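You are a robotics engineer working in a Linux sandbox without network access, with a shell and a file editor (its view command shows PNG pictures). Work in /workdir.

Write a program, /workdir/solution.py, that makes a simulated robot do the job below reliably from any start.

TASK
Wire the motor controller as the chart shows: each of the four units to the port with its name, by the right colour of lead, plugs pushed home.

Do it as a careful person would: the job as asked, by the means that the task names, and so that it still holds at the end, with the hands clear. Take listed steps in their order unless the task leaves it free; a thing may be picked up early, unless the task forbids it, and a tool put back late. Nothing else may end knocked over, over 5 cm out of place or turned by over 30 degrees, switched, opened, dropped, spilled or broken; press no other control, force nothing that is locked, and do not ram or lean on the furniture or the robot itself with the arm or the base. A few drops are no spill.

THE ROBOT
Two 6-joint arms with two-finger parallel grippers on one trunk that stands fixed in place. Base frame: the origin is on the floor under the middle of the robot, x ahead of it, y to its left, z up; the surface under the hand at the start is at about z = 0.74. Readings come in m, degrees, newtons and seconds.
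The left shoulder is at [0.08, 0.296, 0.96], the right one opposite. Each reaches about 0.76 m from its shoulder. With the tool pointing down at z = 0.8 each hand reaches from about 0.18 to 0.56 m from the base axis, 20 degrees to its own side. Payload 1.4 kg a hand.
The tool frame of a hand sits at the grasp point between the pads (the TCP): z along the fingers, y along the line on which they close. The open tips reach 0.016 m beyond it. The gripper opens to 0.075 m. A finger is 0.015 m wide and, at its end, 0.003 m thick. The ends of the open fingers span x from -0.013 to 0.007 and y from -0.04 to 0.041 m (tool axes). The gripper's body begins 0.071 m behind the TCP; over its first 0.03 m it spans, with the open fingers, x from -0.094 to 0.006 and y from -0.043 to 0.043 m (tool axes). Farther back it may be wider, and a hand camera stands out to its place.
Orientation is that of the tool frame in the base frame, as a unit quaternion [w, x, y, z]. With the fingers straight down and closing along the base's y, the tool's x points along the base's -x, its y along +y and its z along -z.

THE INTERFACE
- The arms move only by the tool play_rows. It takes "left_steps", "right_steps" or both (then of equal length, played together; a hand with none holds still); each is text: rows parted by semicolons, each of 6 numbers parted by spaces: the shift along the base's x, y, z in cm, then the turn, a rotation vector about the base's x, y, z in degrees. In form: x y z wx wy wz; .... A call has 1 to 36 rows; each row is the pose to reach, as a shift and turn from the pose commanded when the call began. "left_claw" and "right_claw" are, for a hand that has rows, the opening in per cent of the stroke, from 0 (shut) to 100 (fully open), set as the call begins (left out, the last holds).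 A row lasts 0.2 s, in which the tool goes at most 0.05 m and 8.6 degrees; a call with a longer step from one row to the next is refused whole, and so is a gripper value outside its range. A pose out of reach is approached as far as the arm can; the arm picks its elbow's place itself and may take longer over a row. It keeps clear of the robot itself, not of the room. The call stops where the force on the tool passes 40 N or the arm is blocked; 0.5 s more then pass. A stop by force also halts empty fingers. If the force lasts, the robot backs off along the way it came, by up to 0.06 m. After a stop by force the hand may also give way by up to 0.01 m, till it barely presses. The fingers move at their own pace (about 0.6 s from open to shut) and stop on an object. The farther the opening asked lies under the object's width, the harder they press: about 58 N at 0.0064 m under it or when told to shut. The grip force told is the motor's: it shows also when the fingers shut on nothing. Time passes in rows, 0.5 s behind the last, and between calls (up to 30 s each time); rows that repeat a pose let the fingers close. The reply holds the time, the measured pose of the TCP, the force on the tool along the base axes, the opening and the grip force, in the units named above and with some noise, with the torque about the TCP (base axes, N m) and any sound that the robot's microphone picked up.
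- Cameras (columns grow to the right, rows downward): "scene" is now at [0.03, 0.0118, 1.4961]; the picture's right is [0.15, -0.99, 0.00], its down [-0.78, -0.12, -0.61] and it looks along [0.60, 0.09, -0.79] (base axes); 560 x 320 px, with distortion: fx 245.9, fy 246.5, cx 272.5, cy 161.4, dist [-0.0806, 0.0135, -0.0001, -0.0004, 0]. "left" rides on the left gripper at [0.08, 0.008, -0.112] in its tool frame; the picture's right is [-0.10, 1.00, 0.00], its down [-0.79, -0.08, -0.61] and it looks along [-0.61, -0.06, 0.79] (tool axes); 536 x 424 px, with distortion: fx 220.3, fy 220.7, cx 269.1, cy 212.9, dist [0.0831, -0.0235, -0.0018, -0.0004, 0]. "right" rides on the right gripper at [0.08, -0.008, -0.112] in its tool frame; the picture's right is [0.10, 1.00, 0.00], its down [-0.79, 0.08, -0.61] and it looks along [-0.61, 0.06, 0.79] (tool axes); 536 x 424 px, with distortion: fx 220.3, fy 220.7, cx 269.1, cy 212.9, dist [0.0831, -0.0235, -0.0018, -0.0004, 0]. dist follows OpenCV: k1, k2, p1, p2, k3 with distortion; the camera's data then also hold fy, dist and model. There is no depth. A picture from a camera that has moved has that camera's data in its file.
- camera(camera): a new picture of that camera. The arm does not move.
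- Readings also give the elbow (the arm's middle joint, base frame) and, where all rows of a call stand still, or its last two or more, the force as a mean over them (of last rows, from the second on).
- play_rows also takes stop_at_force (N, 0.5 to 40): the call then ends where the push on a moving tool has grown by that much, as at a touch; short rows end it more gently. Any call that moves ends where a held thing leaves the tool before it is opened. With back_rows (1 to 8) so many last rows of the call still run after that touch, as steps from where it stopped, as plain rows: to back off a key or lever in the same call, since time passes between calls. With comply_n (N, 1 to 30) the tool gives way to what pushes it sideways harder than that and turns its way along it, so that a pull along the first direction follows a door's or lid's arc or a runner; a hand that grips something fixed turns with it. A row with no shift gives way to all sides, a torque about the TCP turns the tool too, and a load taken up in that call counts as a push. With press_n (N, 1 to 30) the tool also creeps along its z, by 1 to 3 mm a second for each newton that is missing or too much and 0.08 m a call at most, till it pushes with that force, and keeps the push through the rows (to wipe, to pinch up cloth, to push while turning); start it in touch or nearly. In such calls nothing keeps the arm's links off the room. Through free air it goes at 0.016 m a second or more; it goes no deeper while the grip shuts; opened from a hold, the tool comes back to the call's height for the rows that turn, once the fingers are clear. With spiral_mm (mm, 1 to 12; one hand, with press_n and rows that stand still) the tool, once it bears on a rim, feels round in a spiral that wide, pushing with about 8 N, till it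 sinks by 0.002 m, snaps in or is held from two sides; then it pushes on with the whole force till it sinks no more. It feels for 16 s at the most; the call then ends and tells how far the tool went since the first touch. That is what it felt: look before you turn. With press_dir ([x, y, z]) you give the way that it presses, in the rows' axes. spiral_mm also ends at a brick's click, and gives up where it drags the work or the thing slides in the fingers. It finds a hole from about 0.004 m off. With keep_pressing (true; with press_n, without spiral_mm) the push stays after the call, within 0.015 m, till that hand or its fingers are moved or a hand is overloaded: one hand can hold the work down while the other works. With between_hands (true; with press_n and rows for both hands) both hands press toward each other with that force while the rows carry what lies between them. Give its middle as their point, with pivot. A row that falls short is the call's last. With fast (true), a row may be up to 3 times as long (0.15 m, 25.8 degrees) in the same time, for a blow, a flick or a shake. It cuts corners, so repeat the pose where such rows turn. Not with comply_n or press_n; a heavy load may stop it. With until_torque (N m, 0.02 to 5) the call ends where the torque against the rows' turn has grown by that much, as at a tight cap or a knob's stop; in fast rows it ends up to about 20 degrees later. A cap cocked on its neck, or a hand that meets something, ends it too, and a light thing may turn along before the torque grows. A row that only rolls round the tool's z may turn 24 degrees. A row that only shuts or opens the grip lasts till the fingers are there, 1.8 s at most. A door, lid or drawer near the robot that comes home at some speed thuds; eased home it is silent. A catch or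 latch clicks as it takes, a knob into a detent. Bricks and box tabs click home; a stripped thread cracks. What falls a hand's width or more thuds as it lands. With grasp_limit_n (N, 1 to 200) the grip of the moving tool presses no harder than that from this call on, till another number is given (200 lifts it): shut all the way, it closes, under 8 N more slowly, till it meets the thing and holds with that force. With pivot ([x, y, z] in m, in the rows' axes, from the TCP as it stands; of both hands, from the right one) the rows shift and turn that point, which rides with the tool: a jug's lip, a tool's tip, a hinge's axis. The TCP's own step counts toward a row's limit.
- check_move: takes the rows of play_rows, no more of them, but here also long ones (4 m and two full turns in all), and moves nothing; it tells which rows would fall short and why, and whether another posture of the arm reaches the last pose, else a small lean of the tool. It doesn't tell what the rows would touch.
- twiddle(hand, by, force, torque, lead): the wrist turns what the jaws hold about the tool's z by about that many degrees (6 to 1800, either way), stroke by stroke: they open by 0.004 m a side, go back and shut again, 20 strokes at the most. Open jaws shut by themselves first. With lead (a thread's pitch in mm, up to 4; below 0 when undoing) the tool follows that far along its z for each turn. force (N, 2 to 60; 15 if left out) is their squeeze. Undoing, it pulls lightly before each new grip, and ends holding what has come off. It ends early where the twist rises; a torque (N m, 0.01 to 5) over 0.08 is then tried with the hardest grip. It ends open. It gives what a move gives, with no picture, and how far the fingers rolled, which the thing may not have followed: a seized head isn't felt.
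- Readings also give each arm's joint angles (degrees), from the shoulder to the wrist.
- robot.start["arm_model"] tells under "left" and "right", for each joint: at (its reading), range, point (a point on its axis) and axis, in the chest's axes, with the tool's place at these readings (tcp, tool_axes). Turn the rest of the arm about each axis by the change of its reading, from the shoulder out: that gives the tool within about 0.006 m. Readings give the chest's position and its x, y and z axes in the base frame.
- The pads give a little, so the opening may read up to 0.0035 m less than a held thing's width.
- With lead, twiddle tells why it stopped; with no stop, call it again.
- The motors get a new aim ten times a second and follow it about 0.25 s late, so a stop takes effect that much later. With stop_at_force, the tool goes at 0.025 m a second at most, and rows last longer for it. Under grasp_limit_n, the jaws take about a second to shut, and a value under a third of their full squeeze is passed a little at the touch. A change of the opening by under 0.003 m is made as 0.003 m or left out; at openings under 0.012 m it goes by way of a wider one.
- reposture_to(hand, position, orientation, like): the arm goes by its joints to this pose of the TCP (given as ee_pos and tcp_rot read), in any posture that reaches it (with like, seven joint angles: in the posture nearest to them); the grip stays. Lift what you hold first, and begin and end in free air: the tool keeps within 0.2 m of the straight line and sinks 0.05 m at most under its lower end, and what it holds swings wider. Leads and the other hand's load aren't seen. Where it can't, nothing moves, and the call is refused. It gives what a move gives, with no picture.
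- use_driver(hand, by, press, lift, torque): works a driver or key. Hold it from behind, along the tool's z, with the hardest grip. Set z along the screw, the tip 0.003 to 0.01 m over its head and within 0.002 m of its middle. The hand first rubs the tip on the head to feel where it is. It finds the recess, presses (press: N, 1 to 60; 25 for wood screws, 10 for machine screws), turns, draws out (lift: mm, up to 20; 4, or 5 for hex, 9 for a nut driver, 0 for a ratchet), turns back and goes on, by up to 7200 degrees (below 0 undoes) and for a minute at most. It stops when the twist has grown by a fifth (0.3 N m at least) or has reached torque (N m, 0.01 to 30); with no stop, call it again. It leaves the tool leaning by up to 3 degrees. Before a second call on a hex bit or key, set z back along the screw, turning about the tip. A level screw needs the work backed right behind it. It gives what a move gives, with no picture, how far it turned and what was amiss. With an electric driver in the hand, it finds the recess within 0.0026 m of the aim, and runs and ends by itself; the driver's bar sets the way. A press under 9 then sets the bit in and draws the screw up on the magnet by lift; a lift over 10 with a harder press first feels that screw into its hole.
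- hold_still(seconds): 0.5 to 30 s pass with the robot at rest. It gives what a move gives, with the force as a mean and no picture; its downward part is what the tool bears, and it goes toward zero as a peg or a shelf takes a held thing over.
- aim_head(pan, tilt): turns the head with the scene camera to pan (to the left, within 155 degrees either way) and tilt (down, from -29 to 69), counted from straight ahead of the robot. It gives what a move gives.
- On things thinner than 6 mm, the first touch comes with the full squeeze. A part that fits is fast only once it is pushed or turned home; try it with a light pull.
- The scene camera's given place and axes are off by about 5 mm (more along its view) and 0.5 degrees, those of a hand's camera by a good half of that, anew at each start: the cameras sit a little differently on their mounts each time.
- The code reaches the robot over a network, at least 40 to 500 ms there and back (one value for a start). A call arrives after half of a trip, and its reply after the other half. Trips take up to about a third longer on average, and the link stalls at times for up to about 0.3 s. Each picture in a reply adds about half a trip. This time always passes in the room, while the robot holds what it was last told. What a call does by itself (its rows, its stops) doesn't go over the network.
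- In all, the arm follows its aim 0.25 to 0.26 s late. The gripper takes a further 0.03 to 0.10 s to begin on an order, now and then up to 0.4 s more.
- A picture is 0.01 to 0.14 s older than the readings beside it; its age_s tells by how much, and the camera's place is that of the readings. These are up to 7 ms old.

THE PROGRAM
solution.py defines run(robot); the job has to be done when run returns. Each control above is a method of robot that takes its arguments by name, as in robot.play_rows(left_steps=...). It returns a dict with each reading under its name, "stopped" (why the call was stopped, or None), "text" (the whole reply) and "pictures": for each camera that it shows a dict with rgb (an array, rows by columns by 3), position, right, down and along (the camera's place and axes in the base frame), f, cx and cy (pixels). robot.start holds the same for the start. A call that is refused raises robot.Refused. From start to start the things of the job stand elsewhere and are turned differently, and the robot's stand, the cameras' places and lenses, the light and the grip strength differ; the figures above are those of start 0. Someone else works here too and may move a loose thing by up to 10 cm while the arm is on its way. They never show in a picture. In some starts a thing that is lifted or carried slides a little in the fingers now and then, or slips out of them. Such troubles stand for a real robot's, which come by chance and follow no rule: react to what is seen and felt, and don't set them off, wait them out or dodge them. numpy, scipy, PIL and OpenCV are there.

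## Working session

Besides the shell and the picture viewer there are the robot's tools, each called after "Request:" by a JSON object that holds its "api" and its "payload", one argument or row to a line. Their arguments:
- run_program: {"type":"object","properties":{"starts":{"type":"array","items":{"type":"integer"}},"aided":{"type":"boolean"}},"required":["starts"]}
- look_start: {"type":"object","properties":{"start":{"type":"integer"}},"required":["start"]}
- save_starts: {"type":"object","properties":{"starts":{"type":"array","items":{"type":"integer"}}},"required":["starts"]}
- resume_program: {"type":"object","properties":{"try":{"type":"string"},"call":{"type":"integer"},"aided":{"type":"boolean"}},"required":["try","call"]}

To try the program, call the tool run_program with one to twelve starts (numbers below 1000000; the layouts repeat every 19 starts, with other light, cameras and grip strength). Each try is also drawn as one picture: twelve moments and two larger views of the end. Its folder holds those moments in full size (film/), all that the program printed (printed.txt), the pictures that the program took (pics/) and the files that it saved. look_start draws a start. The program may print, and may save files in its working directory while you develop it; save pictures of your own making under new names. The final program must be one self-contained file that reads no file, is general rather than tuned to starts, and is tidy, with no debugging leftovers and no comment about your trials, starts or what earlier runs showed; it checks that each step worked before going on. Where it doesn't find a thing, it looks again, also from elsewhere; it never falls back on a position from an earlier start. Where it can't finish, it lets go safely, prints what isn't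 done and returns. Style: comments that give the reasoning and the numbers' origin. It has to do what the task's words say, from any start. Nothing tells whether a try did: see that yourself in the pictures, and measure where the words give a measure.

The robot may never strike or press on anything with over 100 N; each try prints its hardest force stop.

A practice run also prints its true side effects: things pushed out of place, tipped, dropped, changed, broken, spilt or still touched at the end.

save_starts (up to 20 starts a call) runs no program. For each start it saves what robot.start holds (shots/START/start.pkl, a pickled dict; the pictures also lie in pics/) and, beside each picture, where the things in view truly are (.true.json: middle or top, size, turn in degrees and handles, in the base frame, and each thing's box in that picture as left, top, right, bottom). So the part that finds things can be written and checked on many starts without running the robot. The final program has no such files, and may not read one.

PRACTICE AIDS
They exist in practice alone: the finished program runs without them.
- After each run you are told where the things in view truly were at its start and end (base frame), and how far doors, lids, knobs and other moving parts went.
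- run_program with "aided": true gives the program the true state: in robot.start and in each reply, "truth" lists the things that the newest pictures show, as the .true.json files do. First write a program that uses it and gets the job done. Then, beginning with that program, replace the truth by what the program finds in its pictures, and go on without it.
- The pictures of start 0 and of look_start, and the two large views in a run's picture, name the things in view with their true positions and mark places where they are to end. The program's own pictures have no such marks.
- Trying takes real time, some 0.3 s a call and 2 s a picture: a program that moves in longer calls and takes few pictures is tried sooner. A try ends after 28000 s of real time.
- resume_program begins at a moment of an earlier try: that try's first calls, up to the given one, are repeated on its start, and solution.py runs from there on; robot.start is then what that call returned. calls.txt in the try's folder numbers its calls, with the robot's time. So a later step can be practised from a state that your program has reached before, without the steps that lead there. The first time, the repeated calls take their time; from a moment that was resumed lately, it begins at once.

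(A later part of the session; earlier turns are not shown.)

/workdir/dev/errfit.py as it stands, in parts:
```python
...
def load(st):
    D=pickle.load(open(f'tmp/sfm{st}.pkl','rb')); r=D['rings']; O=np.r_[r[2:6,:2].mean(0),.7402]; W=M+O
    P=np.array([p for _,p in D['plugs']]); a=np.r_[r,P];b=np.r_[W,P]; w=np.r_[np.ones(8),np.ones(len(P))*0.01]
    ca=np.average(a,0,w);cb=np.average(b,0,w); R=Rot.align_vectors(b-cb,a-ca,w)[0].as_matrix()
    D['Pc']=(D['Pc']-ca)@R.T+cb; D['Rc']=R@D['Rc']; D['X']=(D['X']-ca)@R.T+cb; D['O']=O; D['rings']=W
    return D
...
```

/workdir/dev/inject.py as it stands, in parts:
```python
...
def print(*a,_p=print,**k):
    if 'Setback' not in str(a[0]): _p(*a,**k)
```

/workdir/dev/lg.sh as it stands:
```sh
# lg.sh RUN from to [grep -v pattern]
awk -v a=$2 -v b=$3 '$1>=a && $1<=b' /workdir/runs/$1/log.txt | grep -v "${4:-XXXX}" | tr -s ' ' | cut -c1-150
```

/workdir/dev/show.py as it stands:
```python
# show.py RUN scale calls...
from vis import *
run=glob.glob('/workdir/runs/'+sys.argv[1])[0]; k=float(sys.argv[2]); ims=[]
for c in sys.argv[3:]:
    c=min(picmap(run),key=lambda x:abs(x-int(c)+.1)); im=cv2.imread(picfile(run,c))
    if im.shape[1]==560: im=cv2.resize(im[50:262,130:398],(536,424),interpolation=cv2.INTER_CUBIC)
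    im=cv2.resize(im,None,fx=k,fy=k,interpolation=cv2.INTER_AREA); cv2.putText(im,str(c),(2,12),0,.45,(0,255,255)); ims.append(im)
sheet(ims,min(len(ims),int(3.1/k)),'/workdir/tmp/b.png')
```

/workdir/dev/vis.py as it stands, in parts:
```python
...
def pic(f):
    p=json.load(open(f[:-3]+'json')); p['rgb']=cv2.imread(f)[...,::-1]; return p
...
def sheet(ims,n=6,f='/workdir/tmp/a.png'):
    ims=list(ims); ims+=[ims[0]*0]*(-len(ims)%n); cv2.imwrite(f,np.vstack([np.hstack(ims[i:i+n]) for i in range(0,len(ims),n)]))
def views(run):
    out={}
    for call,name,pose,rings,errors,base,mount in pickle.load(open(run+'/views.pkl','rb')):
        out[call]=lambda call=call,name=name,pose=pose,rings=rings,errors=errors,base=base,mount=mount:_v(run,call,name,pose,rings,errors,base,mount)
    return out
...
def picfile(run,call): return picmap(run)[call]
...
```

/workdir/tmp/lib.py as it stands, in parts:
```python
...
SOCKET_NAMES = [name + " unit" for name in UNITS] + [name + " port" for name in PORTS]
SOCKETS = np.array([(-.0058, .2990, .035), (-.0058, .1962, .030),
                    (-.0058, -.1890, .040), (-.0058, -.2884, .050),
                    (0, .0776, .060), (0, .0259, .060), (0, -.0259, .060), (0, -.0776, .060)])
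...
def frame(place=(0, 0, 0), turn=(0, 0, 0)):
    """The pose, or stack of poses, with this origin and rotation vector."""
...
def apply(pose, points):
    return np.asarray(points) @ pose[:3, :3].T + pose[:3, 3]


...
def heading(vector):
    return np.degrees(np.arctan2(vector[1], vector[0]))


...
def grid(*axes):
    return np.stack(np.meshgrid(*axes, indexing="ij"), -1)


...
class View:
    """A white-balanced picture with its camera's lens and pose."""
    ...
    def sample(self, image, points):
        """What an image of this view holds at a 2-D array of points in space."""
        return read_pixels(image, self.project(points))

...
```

```bash
cd /workdir/dev; python - <<'E'
import pickle,numpy as np
L=pickle.load(open('/workdir/runs/044_start71/log.pkl','rb'))
for i in range(182,198):
    n,k,r=L[i]
    t=[x for x in r.get('truth',[]) if x['name']=='yellow plug' and x['tilt']<40]
    print(i,n,r.get('right_ee_pos'),r.get('right_ft_force'),r.get('right_moment'),r.get('right_joint angles'),r.get('heard'),r['stopped'],[(x['centre'],x['tilt']) for x in t])
    if 188<=i<=193: print('    ',k)
E
for r in 029_start22 032_start41 033_start19 034_start22 034_start43 034_start45 034_start46; do echo $r; grep -B3 "! .*blocked" ../runs/$r/log.txt | cut -c1-140; done; grep -h PUSH ../runs/04[24]*/log.txt | awk '{print $3}' | sort -n | uniq -c
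```

```text
182 play_rows [0.5195, 0.0914, 0.8529] [0.2, 0.3, -2.8] [0.0, 0.0, 0.0] [43.7, 45.0, 0.0, 95.1, -23.8, 103.7, 6.7] None None [([0.534, 0.085, 0.826], 2)]
183 play_rows [0.5169, 0.0905, 0.8482] [0.8, 1.1, 2.1] [-0.06, 0.04, -0.02] [43.8, 45.1, 0.0, 95.6, -23.7, 103.6, 6.8] None None [([0.533, 0.084, 0.823], 2)]
184 play_rows [0.5166, 0.0914, 0.8454] [4.3, 3.4, 1.9] [-0.01, -0.04, 0.0] [43.7, 45.5, 0.0, 95.4, -23.7, 103.0, 7.0] None None [([0.533, 0.085, 0.821], 2)]
185 play_rows [0.5155, 0.0915, 0.8456] [3.2, 3.5, -0.5] [0.19, -0.31, 0.02] [43.6, 45.3, 0.0, 96.1, -24.7, 102.6, 7.4] None None [([0.532, 0.085, 0.821], 2)]
186 play_rows [0.5152, 0.0911, 0.8435] [2.1, 0.5, 5.6] [0.13, -0.13, 0.04] [43.6, 45.5, 0.0, 96.3, -25.0, 102.5, 7.3] None None [([0.532, 0.085, 0.821], 3)]
187 camera None None None None None None [([0.532, 0.085, 0.821], 3)]
188 play_rows [0.5124, 0.0912, 0.8389] [4.3, 3.1, 9.6] [0.15, -0.13, 0.07] [43.8, 45.8, 0.0, 97.1, -26.1, 102.6, 7.4] None None [([0.532, 0.085, 0.82], 3)]
     {'right_steps': '-0.736 -0.617 -1.265 -1.837 2.054 0.159; -1.503 -1.264 -2.488 -3.676 4.117 0.313; -1.503 -1.264 -2.488 -3.676 4.117 0.313', 'right_claw': 0.0}
189 play_rows [0.5107, 0.0891, 0.8351] [7.1, 6.1, 9.5] [0.12, -0.19, -0.02] [43.7, 45.8, 0.0, 97.7, -26.3, 102.4, 7.3] None None [([0.532, 0.085, 0.82], 3)]
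     {'right_steps': '-0.631 -0.539 -0.841 -1.474 1.659 0.119; -1.280 -1.095 -1.652 -2.949 3.324 0.235; -1.280 -1.095 -1.652 -2.949 3.324 0.235', 'right_claw': 0.0}
190 play_rows [0.5094, 0.0896, 0.8319] [4.5, 2.6, 15.6] [0.29, -0.3, 0.05] [43.8, 46.2, 0.0, 97.7, -26.3, 102.3, 7.3] None None [([0.532, 0.085, 0.818], 4)]
     {'right_steps': '-0.498 -0.428 -0.589 -1.107 1.253 0.084; -1.005 -0.866 -1.161 -2.216 2.509 0.166; -1.005 -0.866 -1.161 -2.216 2.509 0.166', 'right_claw': 0.0}
191 play_rows [0.5082, 0.0898, 0.8299] [9.5, 7.2, 15.6] [0.2, -0.28, 0.07] [43.9, 46.3, 0.0, 98.2, -27.2, 102.2, 7.4] None None [([0.532, 0.085, 0.817], 4)]
     {'right_steps': '-0.516 -0.447 -0.554 -1.109 1.259 0.080; -1.041 -0.902 -1.091 -2.220 2.522 0.157; -1.041 -0.902 -1.091 -2.220 2.522 0.157', 'right_claw': 0.0}
192 play_rows [0.515, 0.092, 0.8408] [-5.5, -5.7, 5.5] [-0.05, 0.13, 0.1] [43.7, 46.1, 0.0, 98.5, -30.4, 102.7, 7.2] snap stopped in row 3 (right hand): the arm was blocked; the commanded pose is now the measured one [([0.532, 0.085, 0.817], 5)]
     {'right_steps': '-0.354 -0.308 -0.347 -0.741 0.844 0.050; -0.712 -0.620 -0.686 -1.482 1.689 0.100; -0.712 -0.620 -0.686 -1.482 1.689 0.100', 'right_claw': 0.0}
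193 play_rows [0.5162, 0.0909, 0.8424] [0.8, -0.3, -0.2] [-0.04, 0.01, 0.02] [43.6, 45.9, 0.0, 98.4, -30.3, 102.9, 7.1] None None [([0.532, 0.085, 0.817], 3)]
     {'right_steps': '0.000 0.000 0.000 0.000 0.000 0.000; 0.000 0.000 0.000 0.000 0.000 0.000; 0.000 0.000 0.000 0.000 0.000 0.000; 0.000 0.000 0.000 0.000 0.000 0.000', 'right_claw': 29.333333333333332}
194 play_rows [0.4885, 0.0742, 0.8357] [4.0, 3.9, -2.6] [0.06, -0.02, 0.03] [44.7, 41.8, 0.0, 106.8, -32.3, 104.3, 7.2] None None [([0.532, 0.085, 0.817], 3)]
195 play_rows [0.4447, 0.0438, 0.8709] [3.1, 2.5, -2.2] [0.0, -0.03, 0.03] [46.1, 28.0, 0.0, 120.4, -31.7, 105.6, 7.7] None None [([0.532, 0.085, 0.817], 3)]
196 play_rows [0.4446, 0.0438, 0.8709] [2.6, 2.3, -1.8] [0.02, -0.02, 0.07] [46.1, 28.0, 0.0, 120.4, -31.7, 105.6, 7.7] None None [([0.532, 0.085, 0.817], 3)]
197 play_rows [0.2417, -0.5305, 1.0114] [-2.0, 3.0, -2.2] [-0.04, -0.08, -0.05] [-48.6, 2.4, 0.0, 94.4, 70.2, 93.0, -9.9] None None [([0.532, 0.085, 0.817], 3)]
029_start22
75     fit [1.  0.  0.1] [-0.2  0. ] [0.81 0.95] TRUE [-12.   7.   1.] tilt 1
86     fit [ 0.4 -0.   0.5] [ 0. -0.] [1.] TRUE [-13.   7.  -0.] tilt 1
86   tap 0.7 0 [0.3 0.  1.4] [-2.  -1.4 -7.9] sunk 4.0
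90    ! play_rows stopped in row 3 (left hand): the arm was blocked; the commanded pose is now the measured one snap
032_start41
332    look r [] [0. 0. 0.] [0. 0. 0.]
332     fit [-0.9 -0.   0.2] [ 0. -0.] [1.] TRUE [-11.  -1.  -0.] tilt 1
332   tap 0.7 0 [0.8 0.7 1.3] [-2.5 -2.3 -7.5] sunk 3.7
336    ! play_rows stopped in row 3 (left hand): the arm was blocked; the commanded pose is now the measured one None
033_start19
245   tap 0.7 0 [ 0.3 -0.5  0.6] [ 2.1 -0.7 -5.3] sunk 1.9
257     fit [-1.5  0.  -0.3] [0. 0.] [0.4] TRUE [ 7. -9.  0.] tilt 29
257   tap 0.7 1.5 [ 0.1  2.  -0.5] [-0.9  1.  -6.9] sunk 3.2
262    ! play_rows stopped in row 3 (right hand): the arm was blocked; the commanded pose is now the measured one None
034_start22
75     fit [ 0. -0. -0.] [-0.1 -0.3] [0.83 0.9 ] TRUE [-11.   7.   0.] tilt 1
88     fit [ 0.4 -0.   0.9] [ 0. -0.] [1.] TRUE [-13.   7.   0.] tilt 1
88   tap 0.7 0 [-0.3 -0.8  0.6] [-1.6 -1.6 -8.5] sunk 4.4
92    ! play_rows stopped in row 3 (left hand): the arm was blocked; the commanded pose is now the measured one snap
034_start43
865    look r [] [0. 0. 0.] [0. 0. 0.]
865     fit [ 2.3  0.  -0.4] [ 0. -0.] [0.65] TRUE [ 1.  9. -1.] tilt 8
865   tap 0.7 0 [0.4 0.4 1.6] [-1.  -1.2 -7.1] sunk 3.1
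870    ! play_rows stopped in row 3 (left hand): the arm was blocked; the commanded pose is now the measured one None
034_start45
1084    look l [] [0. 0. 0.] [0. 0. 0.]
1084     fit [ 5.3 -0.   2. ] [-0. -0.] [0.17] TRUE [-11.  -9.  -0.] tilt 26
1084   tap 0.7 0 [0.5 0.3 0.9] [ -6.2   1.4 -11.7] sunk 5.7
1089    ! play_rows stopped in row 3 (right hand): the arm was blocked; the commanded pose is now the measured one None
034_start46
729    look r [] [0. 0. 0.] [0. 0. 0.]
729     fit [0.1 0.  3.6] [-0. -0.] [0.46] TRUE [  3. -13.   3.] tilt 2
729   tap 0.7 0 [1.2 0.1 1.5] [-2.2 -1.2 -7.4] sunk 7.1
735    ! play_rows stopped in row 1 (left hand): the arm was blocked; the commanded pose is now the measured one None
     84 13
     50 17
     20 20
      5 23
      2 25
```

```bash
cd /workdir/dev; cat t_tilt.py; cat t_seat2.py; cat mkres.py; cat build.py
```

```text
from vis import *
import re
n=0
for g in sys.argv[1:]:
 for run in sorted(glob.glob('/workdir/runs/'+g)):
    L=pickle.load(open(run+'/log.pkl','rb')); B=pickle.load(open(run+'/views.pkl','rb'))[0][5]
    for turn in open(run+'/log.txt').read().split(' == ')[1:]:
        if ' yaw ' not in turn or 'TRUE' not in turn: continue
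        T=[re.sub(' +',' ',l) for l in turn.splitlines()]; g=lambda k:[l for l in T if ' %s '%k in l]; col=T[0].split()[0]
        P=np.array(re.findall(r'\[(.*?)\]',g('see')[-1])[0].split(),float)/1000; out=[]
        for l in (g('see')[-1],g('near')[-1]):
            t=min((t for t in L[int(l.split()[0])][2]['truth'] if t['name']==col+' plug'),key=lambda t:norm(apply(B,t['centre'])-P)); out.append((90-t['tilt'],round(t['centre'][2]*1000-747)))
        a=int(g('fit')[0].split()[-1]); n+=1
        if a>3 or abs(out[1][0])>3 or out[1][1]>1: print(run[-11:].replace('start',''),T[0][0],T[0][-4:],out,'aim',a,g('held')[-1].split()[2],len(g('tap')),'TROUBLE' in turn,end=' | ')
print(n)
from vis import *
for g in sys.argv[1:]:
  H=Counter(); byrun=[]; bysock={}
  for run in sorted(glob.glob('/workdir/runs/'+g)):
    L=pickle.load(open(run+'/log.pkl','rb')); lines=[l.split() for l in open(run+'/log.txt')]; B=pickle.load(open(run+'/views.pkl','rb'))[0][5]; s=''
    for w in lines:
        if len(w)>1 and w[1]=='==': col=w[2]; k=SOCKET_NAMES.index(w[3]+' '+w[4])
        if len(w)>1 and w[1]=='PUSH':
            c=int(w[0]); seq=[]
            for i in range(c,len(L)):
                for t in L[i][2].get('truth',[]):
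                    if t['name']==col+' plug' and norm((apply(B,t['centre'])-SOCKETS[k])[:2])<.025 and L[i][0]=='camera':
                        e=(round((t['centre'][2]-.74-SOCKETS[k,2])*1000),t['tilt'])
                        if not seq or seq[-1]!=e: seq.append(e)
            if seq: H[seq[-1]]+=1; s+=' %d@%s:'%(k,w[2])+'>'.join('%d/%d'%(e[0]-15,e[1]) for e in (seq if len(seq)<3 else [seq[0],seq[-1]]))
    print(run[-7:],s)
  print(sorted(H.items()))
# mkres.py BODYFILE|turns run:call ... -> solution.py that goes on from the checkpoint at/before each call (picked by the robot's time)
import sys,pickle,base64,zlib,glob,os
body=sys.argv[1]; B={}
for a in sys.argv[2:]:
    r,c=a.split(':'); run=glob.glob('/workdir/runs/'+r)[0]; C=pickle.load(open(run+'/ck.pkl','rb')); L=pickle.load(open(run+'/log.pkl','rb'))
    c=max(k for k in C if k<=int(c) and (not body.isdigit() or not pickle.loads(C[k])[2]))
    pos=[x[2]['left_ee_pos']+x[2]['right_ee_pos']+[x[2]['time']/1e4] for x in L[:c+1] if 'left_ee_pos' in x[2]][-1]
    n=len(open(run+'/calls.txt').read().strip().splitlines())-(len(L)-1)
    B[tuple(pos)]=base64.b64encode(zlib.compress(C[c])); print('resume',run.split('/')[-1],c+n)
src='_B=%r\ndef _main(robot):\n    r=robot.hold_still(seconds=.5); robot.start={**robot.start,**r}; p=np.r_[r["left_ee_pos"],r["right_ee_pos"],r["time"]/1e4]\n    job,extra=restore(robot,_B[min(_B,key=lambda k:norm(k-p))])\n'%B
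src+=('    job.turns.clear(); DBG["turns"]=%s; job.work()\n'%body) if body.isdigit() else ''.join('    '+l for l in open(body))
open('/workdir/tmp/res.py','w').write(src); os.system('python /workdir/dev/build.py /workdir/tmp/res.py')
import sys,glob,re
# build.py [final|tailfile]  -> solution.py ; always also writes tmp/lib.py (importable, with DBG lines)
src=''.join(open(f).read() for f in sorted(glob.glob('/workdir/src/*.py')))
mode=sys.argv[1] if len(sys.argv)>1 else ''
dev=src+'\n'+open('/workdir/dev/devtail.py').read()
open('/workdir/tmp/lib.py','w').write(dev)
if mode=='final':
    out=''.join(l for l in src.splitlines(True) if '#DBG' not in l).rstrip()+'\n'
elif mode=='lib': sys.exit()
else:
    out=dev+(open(mode).read() if mode else '')
open('/workdir/solution.py','w').write(out); compile(out,'s','exec'); print(len(out.splitlines()),'lines')
```

```bash
cd /workdir/dev; cat > t_push.py <<'E'
from vis import *
R=[]
for g in sys.argv[1:]:
  for run in sorted(glob.glob('/workdir/runs/'+g)):
    L=pickle.load(open(run+'/log.pkl','rb')); lines=[l.split() for l in open(run+'/log.txt')]; B=pickle.load(open(run+'/views.pkl','rb'))[0][5]; s=''
    for w in lines:
        if len(w)>1 and w[1]=='==': col=w[2]; k=SOCKET_NAMES.index(w[3]+' '+w[4])
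        if len(w)>1 and w[1]=='grasp': arm=w[2]
        if len(w)>1 and w[1]=='yaw': yaw=float(w[2])
        if len(w)>1 and w[1]=='tap':
            c=int(w[0]); st=[]
            for i,f in zip(range(c+1,c+6),(13,17,20,23,25)):
                r=L[i][2]
                if L[i][0]!='play_rows' or L[i][1][arm+'_steps'].count(';')!=2: break
                F=apply(frame(turn=-yaw*Z),B[:3,:3]@r[arm+'_ft_force'])
                t=[t for t in r.get('truth',[]) if t['name']==col+' plug' and norm((apply(B,t['centre'])-SOCKETS[k])[:2])<.025]
                st.append((f,F.round(),t and t[0]['tilt'], t and round((t[0]['centre'][2]-.755-SOCKETS[k,2])*1000), t and round((t[0]['yaw']+heading(B[:,0])-yaw+180)%360-180)))
                if r.get('heard'): 
                    R.append((run[-7:],k,arm,f,st,r[arm+'_joint angles'][3])); s+=' %d%s:%d'%(k,arm[0],f); break
    print(run[-7:],s)
base={}
for r in R: base.setdefault(r[0],[]).append(r[3])
by={}
for r in R: by.setdefault((r[1],r[2]),[]).append(r[3]-min(base[r[0]]))
for k in sorted(by): print(k,len(by[k]),np.mean(by[k]).round(1))
for r in R:
    if r[3]>=20: print(r[0],r[1],r[2][0],r[5],min(base[r[0]]),' | '.join('%d %s t%s z%s d%s'%(a,b.astype(int),c,d,e) for a,b,c,d,e in r[4][-3:]))
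E
python t_push.py '042*' '044*'
```

```text
start57  6l:13 2r:17 5r:17 0l:13 7r:20 1l:13 4l:20 3r:13
start58  6l:13 2r:13 5r:20 0l:13 1l:13 7l:17 4l:13 3r:13
start59  6l:13 2r:13 5r:17 0l:17 7r:17 1l:13 3r:13 4r:20
start60  6l:20 2r:13 5r:17 0l:13 7r:13 1l:17 4l:17 3r:13
start61  6l:20 2r:13 5r:13 0l:17 1l:17 4l:13 3r:13 7l:23
start62  6l:17 2r:13 5r:17 0l:13 7r:13 1l:13 3r:13 4l:17
start63  6l:20 2r:13 5r:20 0l:17 7r:13 4l:13 3r:13
start64  6l:17 2r:13 5r:23 0l:13 1l:13 7l:13 4l:13 3r:13
start65  6l:17 2r:17 5r:17 0l:13 1l:13 7r:13 4l:23 3r:13
start66  6l:17 2r:17 5r:17 0l:13 7r:20 1l:13 4l:20 3r:23
start67  6l:20 2r:13 5r:17 0l:13 1l:13 7r:17 3r:13 4r:20
start68  6l:20 2r:13 5r:13 0l:13 1l:13 7l:17 4l:13 3r:17
start69  6l:17 2r:13 5r:20 0l:17 7r:13 1l:17 4l:17 3r:13
start70  6l:17 2r:20 5r:20 0l:13 7r:13 1l:13 4l:13 3r:13
start71  6l:17 2r:17 5r:25 0l:13 1l:17 7r:13 4l:13 3r:17
start72  6l:13 2r:17 5r:17 0l:17 1l:13 7r:20 4l:20 3r:13
start73  6l:17 2r:13 5r:17 0l:13 1l:13 7r:13 4l:17 3r:13
start74  2r:23 5r:17 0l:13 7r:17 1l:13 4l:13 3r:13 6l:13
start75  6l:13 2r:17 5r:20 0l:17 7r:13 1l:13 4l:13 3r:17
start80  6l:17 2r:13 5r:17 0l:13 1l:13 7r:17 4l:20 3r:17
(0, 'left') 20 1.2
(1, 'left') 19 0.8
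(2, 'right') 20 2.0
(3, 'right') 20 1.3
(4, 'left') 18 3.0
(4, 'right') 2 7.0
(5, 'right') 20 5.0
(6, 'left') 20 3.6
(7, 'left') 4 4.5
(7, 'right') 16 2.3
start57 7 r 112.5 13 13 [-1  1 15] t1 z4 d-178 | 17 [ 6  0 12] t1 z3 d-178 | 20 [ 6  0 12] t1 z2 d-178
start57 4 l 127.5 13 13 [ 4 -1 10] t1 z5 d2 | 17 [ 5  0 12] t0 z2 d2 | 20 [12  0 11] t0 z1 d2
start58 5 r 92.5 13 13 [-1  0 15] t1 z5 d-180 | 17 [ 4  2 14] t1 z2 d-180 | 20 [ 8  2 16] t1 z0 d-180
start59 4 r 107.1 13 13 [3 0 9] t2 z4 d82 | 17 [10  1  9] t2 z3 d82 | 20 [10  1 12] t2 z2 d82
start60 6 l 114.0 13 13 [ 4  0 12] t1 z5 d-2 | 17 [12  0 10] t1 z3 d-2 | 20 [10 -1 11] t1 z0 d-2
start61 6 l 115.0 13 13 [ 3  1 11] t1 z4 d2 | 17 [10  1 10] t1 z3 d2 | 20 [14  1  9] t1 z0 d2
start61 7 l 106.6 13 17 [ 6 -2 14] t1 z4 d-60 | 20 [ 7 -1 15] t1 z2 d-60 | 23 [13 -2 15] t0 z1 d-62
start63 6 l 104.2 13 13 [-1  0 12] t0 z5 d2 | 17 [ 3  0 14] t0 z3 d2 | 20 [10  1 12] t0 z1 d2
start63 5 r 104.8 13 13 [6 1 9] t1 z6 d-180 | 17 [ 3  0 13] t1 z5 d-180 | 20 [11  1 13] t1 z2 d-180
start64 5 r 108.1 13 17 [ 6  1 12] t3 z4 d178 | 20 [ 9  2 16] t3 z3 d180 | 23 [10  2 16] t4 z1 d180
start65 4 l 125.2 13 17 [ 4 -1 15] t0 z3 d2 | 20 [ 9 -1 13] t0 z2 d2 | 23 [11  0 16] t0 z0 d2
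start66 7 r 118.5 13 13 [-2  0 13] t1 z3 d179 | 17 [ 4  0 13] t1 z2 d179 | 20 [ 9  1 13] t1 z0 d179
start66 4 l 120.9 13 13 [-1 -1 15] t1 z3 d1 | 17 [ 5  0 15] t1 z2 d1 | 20 [ 9  0 14] t1 z0 d1
start66 3 r 129.8 13 17 [-3 -1 20] t6 z2 d96 | 20 [ 0 -1 20] t5 z2 d96 | 23 [ 3 -1 20] t5 z1 d96
start67 6 l 96.2 13 13 [-2  1 16] t1 z4 d89 | 17 [ 3 -1 14] t1 z2 d89 | 20 [ 8  1 15] t1 z0 d89
start67 4 r 103.4 13 13 [ 4 -1 11] t1 z5 d82 | 17 [ 9  1 10] t1 z3 d82 | 20 [10  2 10] t1 z0 d82
start68 6 l 109.1 13 13 [ 3  0 12] t0 z5 d1 | 17 [ 8  0 12] t0 z4 d2 | 20 [12 -1 10] t1 z1 d1
start69 5 r 104.2 13 13 [ 6  1 10] t1 z6 d-180 | 17 [ 6  0 10] t1 z4 d-180 | 20 [10  0 13] t1 z1 d-180
start70 2 r 127.2 13 13 [ 0  0 13] t1 z5 d81 | 17 [ 7  1 11] t1 z3 d81 | 20 [ 8  0 13] t1 z1 d81
start70 5 r 95.5 13 13 [-3 -1 12] t1 z5 d179 | 17 [ 1  0 14] t1 z4 d179 | 20 [12  2 12] t1 z1 d179
start71 5 r 98.5 13 20 [ 5  0 16] t4 z3 d179 | 23 [12  1 16] t4 z2 d179 | 25 [-8 -2  5] t5 z2 d-180
start72 7 r 124.7 13 13 [-1  0 17] t1 z4 d116 | 17 [ 4  0 16] t1 z2 d116 | 20 [ 2  1 16] t1 z0 d116
start72 4 l 115.5 13 13 [ 0  0 16] t0 z4 d2 | 17 [ 5 -1 14] t0 z2 d2 | 20 [ 8  0 16] t0 z0 d2
start74 2 r 134.9 13 17 [-6  1 22] t6 z4 d-180 | 20 [-2 -1 21] t6 z4 d-180 | 23 [-2  1 23] t2 z1 d180
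start75 5 r 90.7 13 13 [ 3  1 12] t1 z4 d-178 | 17 [ 8  1 11] t1 z2 d-178 | 20 [ 9  1 13] t1 z0 d-178
start80 4 l 126.3 13 13 [ 1  0 11] t1 z3 d1 | 17 [12  0  6] t0 z2 d1 | 20 [ 9  1 11] t0 z2 d1
```

```bash
cd /workdir; cd dev; python tr.py '044_start74'; python tr.py '044_start75'; python tr.py '044_start80'; python tr.py '042_start63'; grep -h "! .*force" ../runs/03[2-9]*/log.txt ../runs/04*/log.txt | cut -c1-150 | head -20
```

```text
74 gp:t25!NOSNAP@101L gp: gp:!GONE@162x2 gp:Lx2 gu:t23 yp:t17 yu:t13 bp:t17 bu:t13 rp:t13 ru:t13 gp:t13 1419s
75 gp:t13 gu:L gu:t17 yp:t20 yu:Dx3 yu:t17 bp:t13 bu:D bu:t13 rp:t13 ru:t17 1412s
80 gp:t17 gu:t13 yp:t17 yu:L yu:t13 bu:t13 bp:D!WIDTH@364 bp:D bp:t17 rp:t20 ru:t17 1127s
63 gp:t20 gu:tt13 yp:t20 yu:L yu:t17 bu:t13 bp:t13 rp:t13 ru:t13 1463s
206    ! play_rows stopped in row 3 (right hand): the force on the tool passed its limit at 43 N (the readings are from after the stop); the commanded
1050    ! play_rows stopped in row 8 (left hand): the force on the tool passed its limit at 46 N (the readings are from after the stop); the commanded
760    ! play_rows stopped in row 3 (right hand): the force on the tool passed its limit at 56 N (the readings are from after the stop); the commanded
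40    ! play_rows stopped in row 3 (right hand): the force on the tool passed its limit at 40 N (the readings are from after the stop); the commanded 
88    ! play_rows stopped in row 15 (right hand): the force on the tool passed its limit at 40 N (the readings are from after the stop); the commanded
```

```bash
cd /workdir/dev; sh lg.sh 044_start74 55 330 'look\|near\|ring' | head -90
```

```text
57 cal right 11 [0.1, -0.2, 0.2, -0.4, 2.6, 0.6, 1.6, 0.3, 1.3, 2.2, 0.2, 0.3, -6.0, 20.2, -6.9, 0.2, -1.3, 0.0, 2.1, 3.1, -11.6, 0.1, -0.0, -0.1]
60 survey r(-226,260,90) r(-198,-267,-84) y(-149,213,98) y(-152,-309,-86) g(-169,-190,-111) g(-100,328,88) b(-187,207,88) b(-86,-306,-76) ev
60 == green WHEEL port
63 see [-93.8 333.4 7. ] az 88 el -0.1 [1.]
64 grasp left plug [-94. 328.3 15.4] az 88 el -61.0
68 lie -0.3 [0.97, 1.0] TRUE [ -0. -12. -0.] tilt 90
73 down [ 0.4 -0.9 0.8]
74 held 0.0133 [ 0.4 0. 10.8] az 0 el 29.3
80 yaw -32 -32 post [ 7.7 -112.1 213.9] az 23 el -45.9
82 fit [0. 0.9 0.7] [0.1 0. ] [0.88] TRUE [ 4. -12. 0.] tilt 1
82 fit [0.9 0.2 0.2] [ 0. -0.] [0.81 0.64] TRUE [ 3. -12. 1.] tilt 1
82 fit [-0.2 -0. 0.2] [-0. -1.7] [0.81 0.64] TRUE [ 3. -12. 1.] tilt 1
94 fit [0.4 0. 2.5] [-0. -0.] [0.81] TRUE [ 2. -12. 1.] tilt 1
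94 depth 5.7 0.81
94 tap 0.7 0 [-0.3 -0.7 0.4] [-1.5 -0.1 -8. ] sunk 5.7
99 PUSH 25 [-10.5 -0.9 -25.4] [ 6. -4. 20.]
101 TROUBLE the plug does not snap into the WHEEL port
103 lay [-250. 75. 8.] az 75 el 0.0 0.015
116 survey r(-226,260,90) r(-198,-267,-85) y(-149,213,99) y(-151,-309,-86) g(-248,57,-39) g(-178,-177,-124) b(-187,207,88) b(-86,-306,-77) ev
116 == green WHEEL port
116 SWEEP -
157 SWEPT
160 survey r(-226,260,91) r(-198,-266,-86) y(-149,213,98) y(-151,-309,-86) g(-249,56,-41) g(-178,-177,-126) b(-187,207,88) b(-86,-306,-76) ev
160 == green WHEEL port
162 TROUBLE the green plug is no longer there
167 survey r(-226,260,90) r(-198,-267,-85) y(-149,213,99) y(-152,-309,-86) g(-248,56,-41) g(-178,-178,-123) b(-187,207,89) b(-86,-306,-76) ev
167 == green WHEEL port
169 TROUBLE the green plug is no longer there
174 survey r(-226,260,91) r(-198,-267,-84) y(-149,213,98) y(-151,-309,-85) g(-248,57,-40) g(-178,-178,-125) b(-187,207,88) b(-86,-306,-76) ev
174 == green WHEEL port
176 see [-246.4 64.9 7. ] az -35 el 0.0 [0.85]
177 grasp left move [-248.9 66.7 18. ] az -35 el -90.0
182 down [ 0.1 -0.1 -0.1]
183 held 0.0134 [-2.9 -0. 10.9] az 180 el 0.2
183 lay [-250. 125. 8.] az 75 el 0.0 0.015
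194 survey r(-226,260,90) r(-198,-267,-84) y(-149,214,100) y(-151,-309,-85) g(-252,101,-70) g(-177,-184,-104) b(-187,207,88) b(-86,-306,-76) ev
194 == green WHEEL port
196 see [-247.9 109.9 7. ] az -62 el -0.0 [0.89]
197 grasp left move [-249.4 112.5 18. ] az -62 el -90.0
201 down [ 0.8 -0.7 1.6]
202 held 0.0134 [-2.2 0. 11.8] az 180 el 0.1
202 lay [-250. 175. 8.] az 75 el 0.0 0.015
213 survey r(-226,260,91) r(-198,-267,-86) y(-149,214,100) y(-151,-309,-85) g(-248,166,19) g(-164,-184,-88) b(-187,208,91) b(-86,-306,-76) ev
213 == green WHEEL unit
215 see [-163.9 -180.4 7. ] az -90 el -0.0 [1.]
216 grasp right plug [-165.4 -174.4 17.2] az -77 el -57.1
220 lie 4.8 [1.0, 1.0] TRUE [ 3. -14. 0.] tilt 90
225 down [1. 2.9 1.7]
226 held 0.0132 [ 1.4 0. 14.2] az 0 el 31.6
230 yaw 17 17 post [ 24.4 -78. 193.1] az -35 el -45.3
232 fit [0. 0.5 0.3] [-0.5 -0. ] [0.6] TRUE [ 7. -13. -0.] tilt 7
232 fit [ 2.2 -0.4 0.2] [-0.2 -0. ] [0.79 0.62] TRUE [ 5. -14. -0.] tilt 7
232 fit [-0.4 0.1 0.3] [-0.2 -7.5] [0.77 0.96] TRUE [ 5. -14. 0.] tilt 7
244 fit [-1.1 -0. 2.2] [ 0. -0.] [0.62] TRUE [ 6. -14. -1.] tilt 6
244 depth 5.3 0.62
244 tap 0.7 0 [ 1.6 -0.4 1.8] [-2.1 -0.9 -9.1] sunk 5.3
248 ! play_rows None snap
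250 PUSH 23 [-12. -0.7 -26.6] [-7. -2. 24.]
252 fit [-1.9 -0. 2.2] [0. 0.] [0.64] TRUE [ 5. -13. 1.] tilt 3
252 depth 10.1 0.64
259 survey r(-226,260,90) r(-198,-267,-85) y(-149,214,100) y(-151,-309,-85) g(-232,126,67) b(-187,208,91) b(-86,-306,-76) ev 2:0.39
259 == yellow LAMP port
261 see [-152.7 -306.9 7. ] az -91 el -0.0 [1.]
262 grasp right plug [-152.6 -301. 15.2] az -91 el -58.0
266 lie 0.7 [1.0, 1.0] TRUE [ 4. -16. -0.] tilt 90
271 down [ 0.4 1.5 -0.1]
272 held 0.0133 [ 1.6 0. 10.4] az 0 el 32.5
276 yaw 37 37 post [-22.1 141. 192.1] az -15 el -55.7
278 fit [ 0. 0.4 -0.7] [ 0.1 -0. ] [0.74] TRUE [ 4. -12. 1.] tilt 1
278 fit [ 1. -0.2 0.3] [ 0.1 -0. ] [0.79 0.95] TRUE [ 3. -12. 1.] tilt 1
278 fit [-0.1 0. 0.1] [ 0.1 -0.9] [0.81 1. ] TRUE [ 3. -12. 1.] tilt 1
292 fit [ 0.2 -0. 2.1] [ 0. -0.] [1.] TRUE [ 2. -13. 0.] tilt 1
292 depth 5.3 1.0
292 tap 0.7 0 [1.1 0.4 2.2] [-1.3 0.5 -7.7] sunk 5.3
294 ! play_rows None snap
296 PUSH 17 [ -7.7 -0.2 -21.2] [ 4. 1. 16.]
298 fit [ 0.4 -0. 2.4] [ 0. -0.] [0.91] TRUE [ 2. -13. 0.] tilt 1
298 depth 10.4 0.91
305 survey r(-226,260,90) r(-198,-267,-86) y(-122,269,81) g(-228,125,85) b(-187,208,91) b(-86,-306,-76) ev 2:0.39 5:0.56
305 == yellow LAMP unit
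307 see [-117.3 274.5 7.1] az 83 el -0.1 [0.67]
308 grasp left plug [-117.9 268.6 15.2] az 83 el -58.0
312 lie 0.1 [1.0, 0.85] TRUE [ -0. -12. 1.] tilt 90
316 down [-0.2 -0.8 0.1]
317 held 0.0146 [ 0.6 0. 10.3] az 0 el 32.6
322 yaw 3 3 post [ 0.1 71. 187.2] az 51 el -45.5
324 fit [-0. 1.1 0.9] [-0.4 -0. ] [0.71] TRUE [ 1. -11. 0.] tilt 1
324 fit [0. 0. 0.] [-0.1 0. ] [0.71 0.95] TRUE [ 1. -11. 0.] tilt 1
324 fit [ 0. 0. -0.2] [-0.1 2.2] [0.69 1. ] TRUE [ 1. -11. 0.] tilt 1
```

```bash
cd /workdir/dev; cat > pu.py <<'E'
# pu.py RUN colour arm from to
import pickle,sys,glob
L=pickle.load(open(glob.glob('/workdir/runs/'+sys.argv[1])[0]+'/log.pkl','rb')); col,a=sys.argv[2:4]
for i in range(int(sys.argv[4]),min(int(sys.argv[5]),len(L))):
    n,k,r=L[i]
    t=[x for x in r.get('truth',[]) if x['name']==col+' plug' and x['tilt']<40]
    print(i,n[:4],r.get(a+'_ft_force'),r.get(a+'_moment'),(r.get(a+'_joint angles') or [])[1:5],r.get('heard'),(r['stopped'] or '')[:50],[(x['centre'],x['tilt']) for x in t])
E
python pu.py 044_start74 green left 92 103; python show.py 044_start74 .75 94 162 169 176
```

```text
92 play [0.4, -1.1, 1.1] [-0.06, -0.14, 0.01] [42.2, 0.0, 105.1, -25.4] None  [([0.533, -0.016, 0.82], 1)]
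93 play [3.2, -3.0, 5.6] [-0.01, -0.11, -0.01] [42.2, 0.0, 105.8, -26.5] None  [([0.533, -0.016, 0.82], 1)]
94 came None None [] None  [([0.533, -0.016, 0.82], 1)]
95 play [-2.5, 1.1, 16.1] [-0.04, -0.14, 0.04] [42.7, 0.0, 106.3, -27.1] None  [([0.533, -0.016, 0.819], 0)]
96 play [0.3, -0.4, 18.4] [0.06, -0.18, 0.03] [43.0, 0.0, 106.7, -27.2] None  [([0.533, -0.016, 0.817], 0)]
97 play [1.5, -1.6, 20.3] [0.02, -0.23, 0.05] [43.0, 0.0, 107.2, -27.9] None  [([0.533, -0.016, 0.817], 1)]
98 play [0.4, -0.1, 19.7] [-0.17, -0.46, -0.05] [43.4, 0.0, 107.3, -28.0] None  [([0.533, -0.016, 0.817], 1)]
99 play [5.5, -3.6, 19.6] [-0.18, -0.47, -0.05] [43.6, 0.0, 107.5, -28.1] None  [([0.533, -0.016, 0.817], 1)]
100 play [-5.9, 4.1, 5.9] [0.16, 0.12, -0.04] [42.7, 0.0, 105.3, -26.4] None  [([0.533, -0.016, 0.817], 1)]
101 play [-0.2, -0.6, -3.1] [0.01, -0.11, -0.02] [39.3, 0.0, 104.3, -20.9] None  [([0.532, -0.014, 0.836], 2)]
102 play [-0.5, 0.6, -2.7] [0.0, -0.04, 0.03] [39.3, 0.0, 104.3, -20.9] None  [([0.532, -0.014, 0.836], 2)]
```

View /workdir/tmp/b.png

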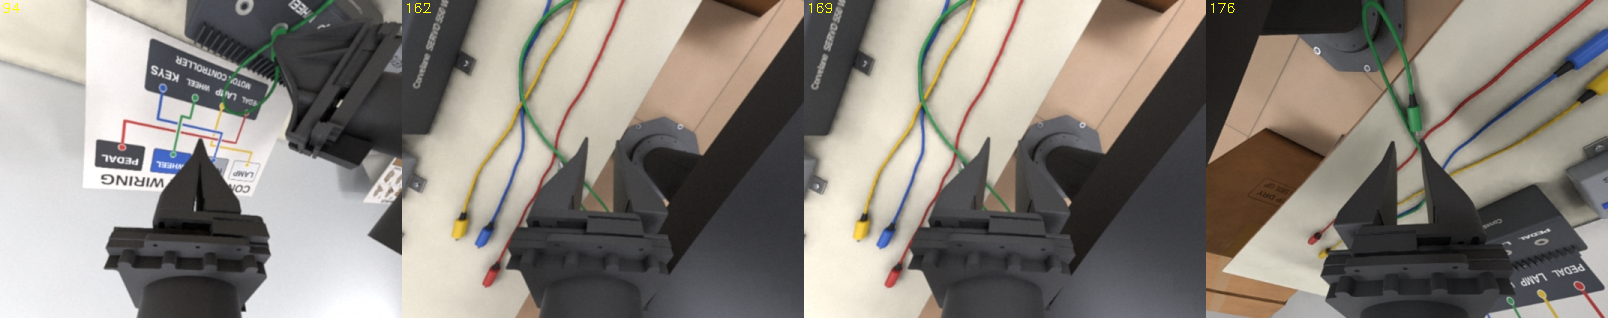

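```bash
cd /workdir/dev; python show.py 044_start74 1 116 194 213; sed -n 1,140p ../src/b_vision.py
```

```text
# ---------------------------------------------------------------------------------------- vision
class View:
    """A white-balanced picture with its camera's lens and pose."""

    def __init__(self, picture):
        rgb = np.asarray(picture["rgb"], np.float32)
        high, low = rgb.max(2), rgb.min(2)
        pale = rgb[(low > .6 * high) & (high > 60) & (high < 250)]      # table, wall and paper
        cast = pale.sum(0) + 1
        self.rgb = np.minimum(rgb / cast, 255 / cast.max()) * cast.mean()   # glare stays white
        self.grey = self.rgb.mean(2)
        self.lens = np.array([[picture["f"], 0, picture["cx"]],
                              [0, picture["fy"], picture["cy"]], [0, 0, 1]], float)
        self.distortion = np.array(picture["dist"], float)
        axes = Rotation.from_matrix(np.transpose([picture[k] for k in ("right", "down", "along")]))
        self.pose = frame(picture["position"], np.degrees(axes.as_rotvec()))
        self.rings = {}                                                 # socket number: pixel

    def project(self, points, pose=None):
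        pose = self.pose if pose is None else pose
        seen = (points - pose[..., None, :3, 3]) @ pose[..., :3, :3]
        x, y = np.moveaxis(seen[..., :2] / np.maximum(seen[..., 2:], 1e-3), -1, 0)
        k1, k2, p1, p2, k3 = self.distortion
        r = np.minimum(x * x + y * y, 3.2)              # the polynomial folds back farther out
        gain = 1 + r * (k1 + r * (k2 + r * k3)) + 2 * np.clip(p1 * y + p2 * x, -.1, .1)
        bent = np.stack([x * gain + p2 * r, y * gain + p1 * r], -1)
        return bent * self.lens.diagonal()[:2] + self.lens[:2, 2]

    def shows(self, pixels, border=4):
        size = np.array(self.grey.shape[::-1])
        return np.all((pixels > border) & (pixels < size - 1 - border), -1)

    def sample(self, image, points):
        """What an image of this view holds at a 2-D array of points in space."""
        return read_pixels(image, self.project(points))

    def paint(self, image, points, value):
        """Fill the outline of a convex body."""
        outline = np.clip(self.project(points), -2000, 2000).astype(np.float32)
        cv2.fillConvexPoly(image, np.int32(cv2.convexHull(outline) * 16), value, shift=4)

    def purity(self, colour):
        """The colour's saturation, which hardly depends on light and shade."""
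        return chroma(self.rgb, colour) / (self.rgb.max(2) + 15)    # 15 grey levels mute dark grain


def chroma(rgb, colour):
    """How much of the colour each pixel holds; at an edge it goes with the share covered."""
    hue = cv2.cvtColor(rgb, cv2.COLOR_RGB2HSV)[..., 0] / 2
    off = np.abs((hue - HUES[colour] + 90) % 180 - 90)
    width = 11 if colour in ("red", "yellow") else 20       # these two are only 24 apart
    return np.ptp(rgb, axis=2) * np.clip((width - off) / 4, 0, 1)


def read_pixels(image, pixels):
    return cv2.remap(image, np.clip(pixels, -9, 9999).astype(np.float32), None, cv2.INTER_CUBIC)


def find_bench(view):
    """The bench frame in the base frame, and how well a drawing of the boxes matches there."""
    cell, level = .003, TABLE_Z + .04
    xs, ys = np.arange(-.12, .065, cell), np.arange(-.37, .37, cell)
    wide_xs, wide_ys = np.arange(.2, .85, cell), np.arange(-.7, .7, cell)
    bench, score = frame((.5, 0, TABLE_Z)), -1
    yaw = 0
    for turns in (np.arange(-24, 25, 4), np.arange(-3, 3.1, .5)):
        drawing = np.ones_like(view.grey)
        for box, red in zip(BOXES, BOX_REDS):
            view.paint(drawing, apply(bench, corners(box)), .6 * red)   # the sides lie in shade
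            view.paint(drawing, apply(bench, corners(box)[1::2]), red)
        pattern = view.sample(drawing, apply(bench, grid(xs, ys, level - TABLE_Z)[:, :, 0]))
        matches = []
        for turn in yaw + turns:
            plane = apply(frame(turn=turn * Z), grid(wide_xs, wide_ys, level)[:, :, 0])
            fit = cv2.matchTemplate(view.sample(view.rgb[..., 0], plane), pattern,
                                    cv2.TM_CCOEFF_NORMED)
            matches.append((fit.max(), turn, *np.unravel_index(fit.argmax(), fit.shape)))
        score, yaw, i, j = max(matches)
        bench = frame(turn=yaw * Z) @ frame((wide_xs[i] - xs[0], wide_ys[j] - ys[0], TABLE_Z))
    return bench, score


def read_chart(view):
    """For each colour the two sockets that its line on the chart joins, or None if unclear.

    The lines leave the four units, and enter the four ports, as upright stubs at even spacing.
    Each way to give the four names a colour is scored by how well both rows of stubs fit it.
    """
    cell = .004                                         # on an upright plane behind the boxes
    plane = grid(.22, np.arange(.4, -.4, -cell), np.arange(0, .25, cell))[0].swapaxes(0, 1)
    stubs = {}
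    for colour in HUES:
        lines = view.sample(chroma(view.rgb, colour), plane)
        thin = cv2.morphologyEx(lines, cv2.MORPH_TOPHAT, np.ones((1, 7)))
        upright = cv2.erode(cv2.dilate(thin, np.ones((1, 4))), np.ones((5, 1)))
        stubs[colour] = np.minimum(upright / max(.6 * upright.max(), 15), 1)

    def row_fit(colours, pitches):
        return max(sum(np.roll(stubs[colour], (round(k * pitch * slope), -round(k * pitch)), (0, 1))
                       for k, colour in enumerate(colours)).max()
                   for pitch in pitches / cell for slope in np.arange(-.32, .33, .08))

    # On that plane the units are about 98 mm apart and the ports 66 mm.
    spread = np.linspace(.85, 1.15, 7)
    scores = sorted((row_fit(order, .098 * spread)
                     + row_fit([order[UNITS.index(name)] for name in PORTS], .066 * spread), order)
                    for order in permutations(HUES))
    (second, _), (best, order) = scores[-2:]
    DBG['chart'] = (round(best, 1), round(second, 1), order); say('chart', DBG['chart']) #DBG
    if best < 5 or best < second + 1:                   # of 8 stubs
        return None
    return {colour: (k, len(UNITS) + PORTS.index(UNITS[k])) for k, colour in enumerate(order)}


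def ring_candidates(view, socket, reach):
    """Pixels near a socket's expected place that look like a dark hole in a bright ring."""
    cell = .0005
    offsets = np.arange(-reach, reach, cell)
    patch = view.sample(view.grey, socket + grid(offsets, offsets, 0)[:, :, 0])
    radius = np.hypot(*np.mgrid[-13:14, -13:14]) * cell
    disc = np.float32(radius < .0062)                   # well inside the 18 mm ring
    pattern = np.clip((radius - .002) / .0017, 0, 1)    # the hole and its chamfer
    pattern = (pattern - np.average(pattern, weights=disc)) * disc
    total, squares, match = (cv2.filter2D(image, -1, kernel) for image, kernel in
                             ((patch, disc), (patch ** 2, disc), (patch, pattern / norm(pattern))))
    score = match / np.sqrt(np.maximum(squares - total ** 2 / disc.sum(), 0) + disc.sum() * 5 ** 2)
    peaks = (score == cv2.dilate(score, np.ones((9, 9)))) & (score > .72)
    found = []
    for i, j in np.argwhere(peaks[14:-14, 14:-14]) + 14:
        fine = [(a - c) / (a - 2 * b + c - 1e-9) / 2
                for a, b, c in (score[i - 1:i + 2, j], score[i, j - 1:j + 2])]
        pixel = view.project(socket + np.r_[offsets[[i, j]] + cell * np.array(fine), 0])[0]
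        if view.shows(pixel, 10):
            found.append(pixel)
    return found


def match_rings(candidates, expected, covariance):
    """The largest set of (socket, pixel) pairs that one error of the camera's pose explains.
```

View /workdir/tmp/b.png

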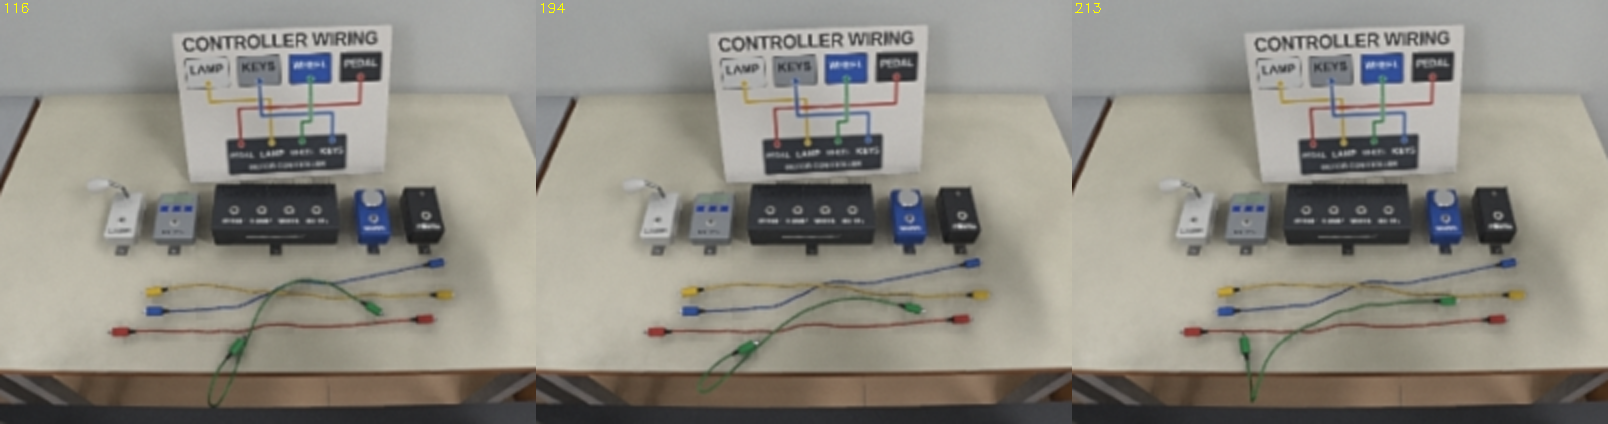

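```bash
cd /workdir/dev; cat > t_edge.py <<'E'
from vis import *
ims=[]
for run in sorted(glob.glob('/workdir/runs/04[24]*')):
    L=pickle.load(open(run+'/log.pkl','rb')); B=pickle.load(open(run+'/views.pkl','rb'))[0][5]
    try:
        c=[i for i,(n,k,r) in enumerate(L) if n=='camera' and k['camera']=='scene'][1]
        v=View(pic(picfile(run,c)))
    except Exception as e: print(run,e); continue
    v.pose=B@v.pose
    xs=np.arange(.0,-.42,-.003); ys=np.arange(.55,-.55,-.003)
    im=v.sample(v.rgb,grid(xs,ys,0)[:,:,0]).clip(0,255).astype(np.uint8)[...,::-1].copy()
    cv2.rectangle(im,(50,33),(317,83),(255,0,255)); cv2.putText(im,'%s %.0f %.0f'%(run[-2:],inv(B)[0,3]*1000,heading(inv(B)[:,0])),(2,135),0,.4,(0,255,255)); ims.append(im)
sheet(ims,4,'/workdir/tmp/b.png')
E
python t_edge.py
```

```text
(no output)
```

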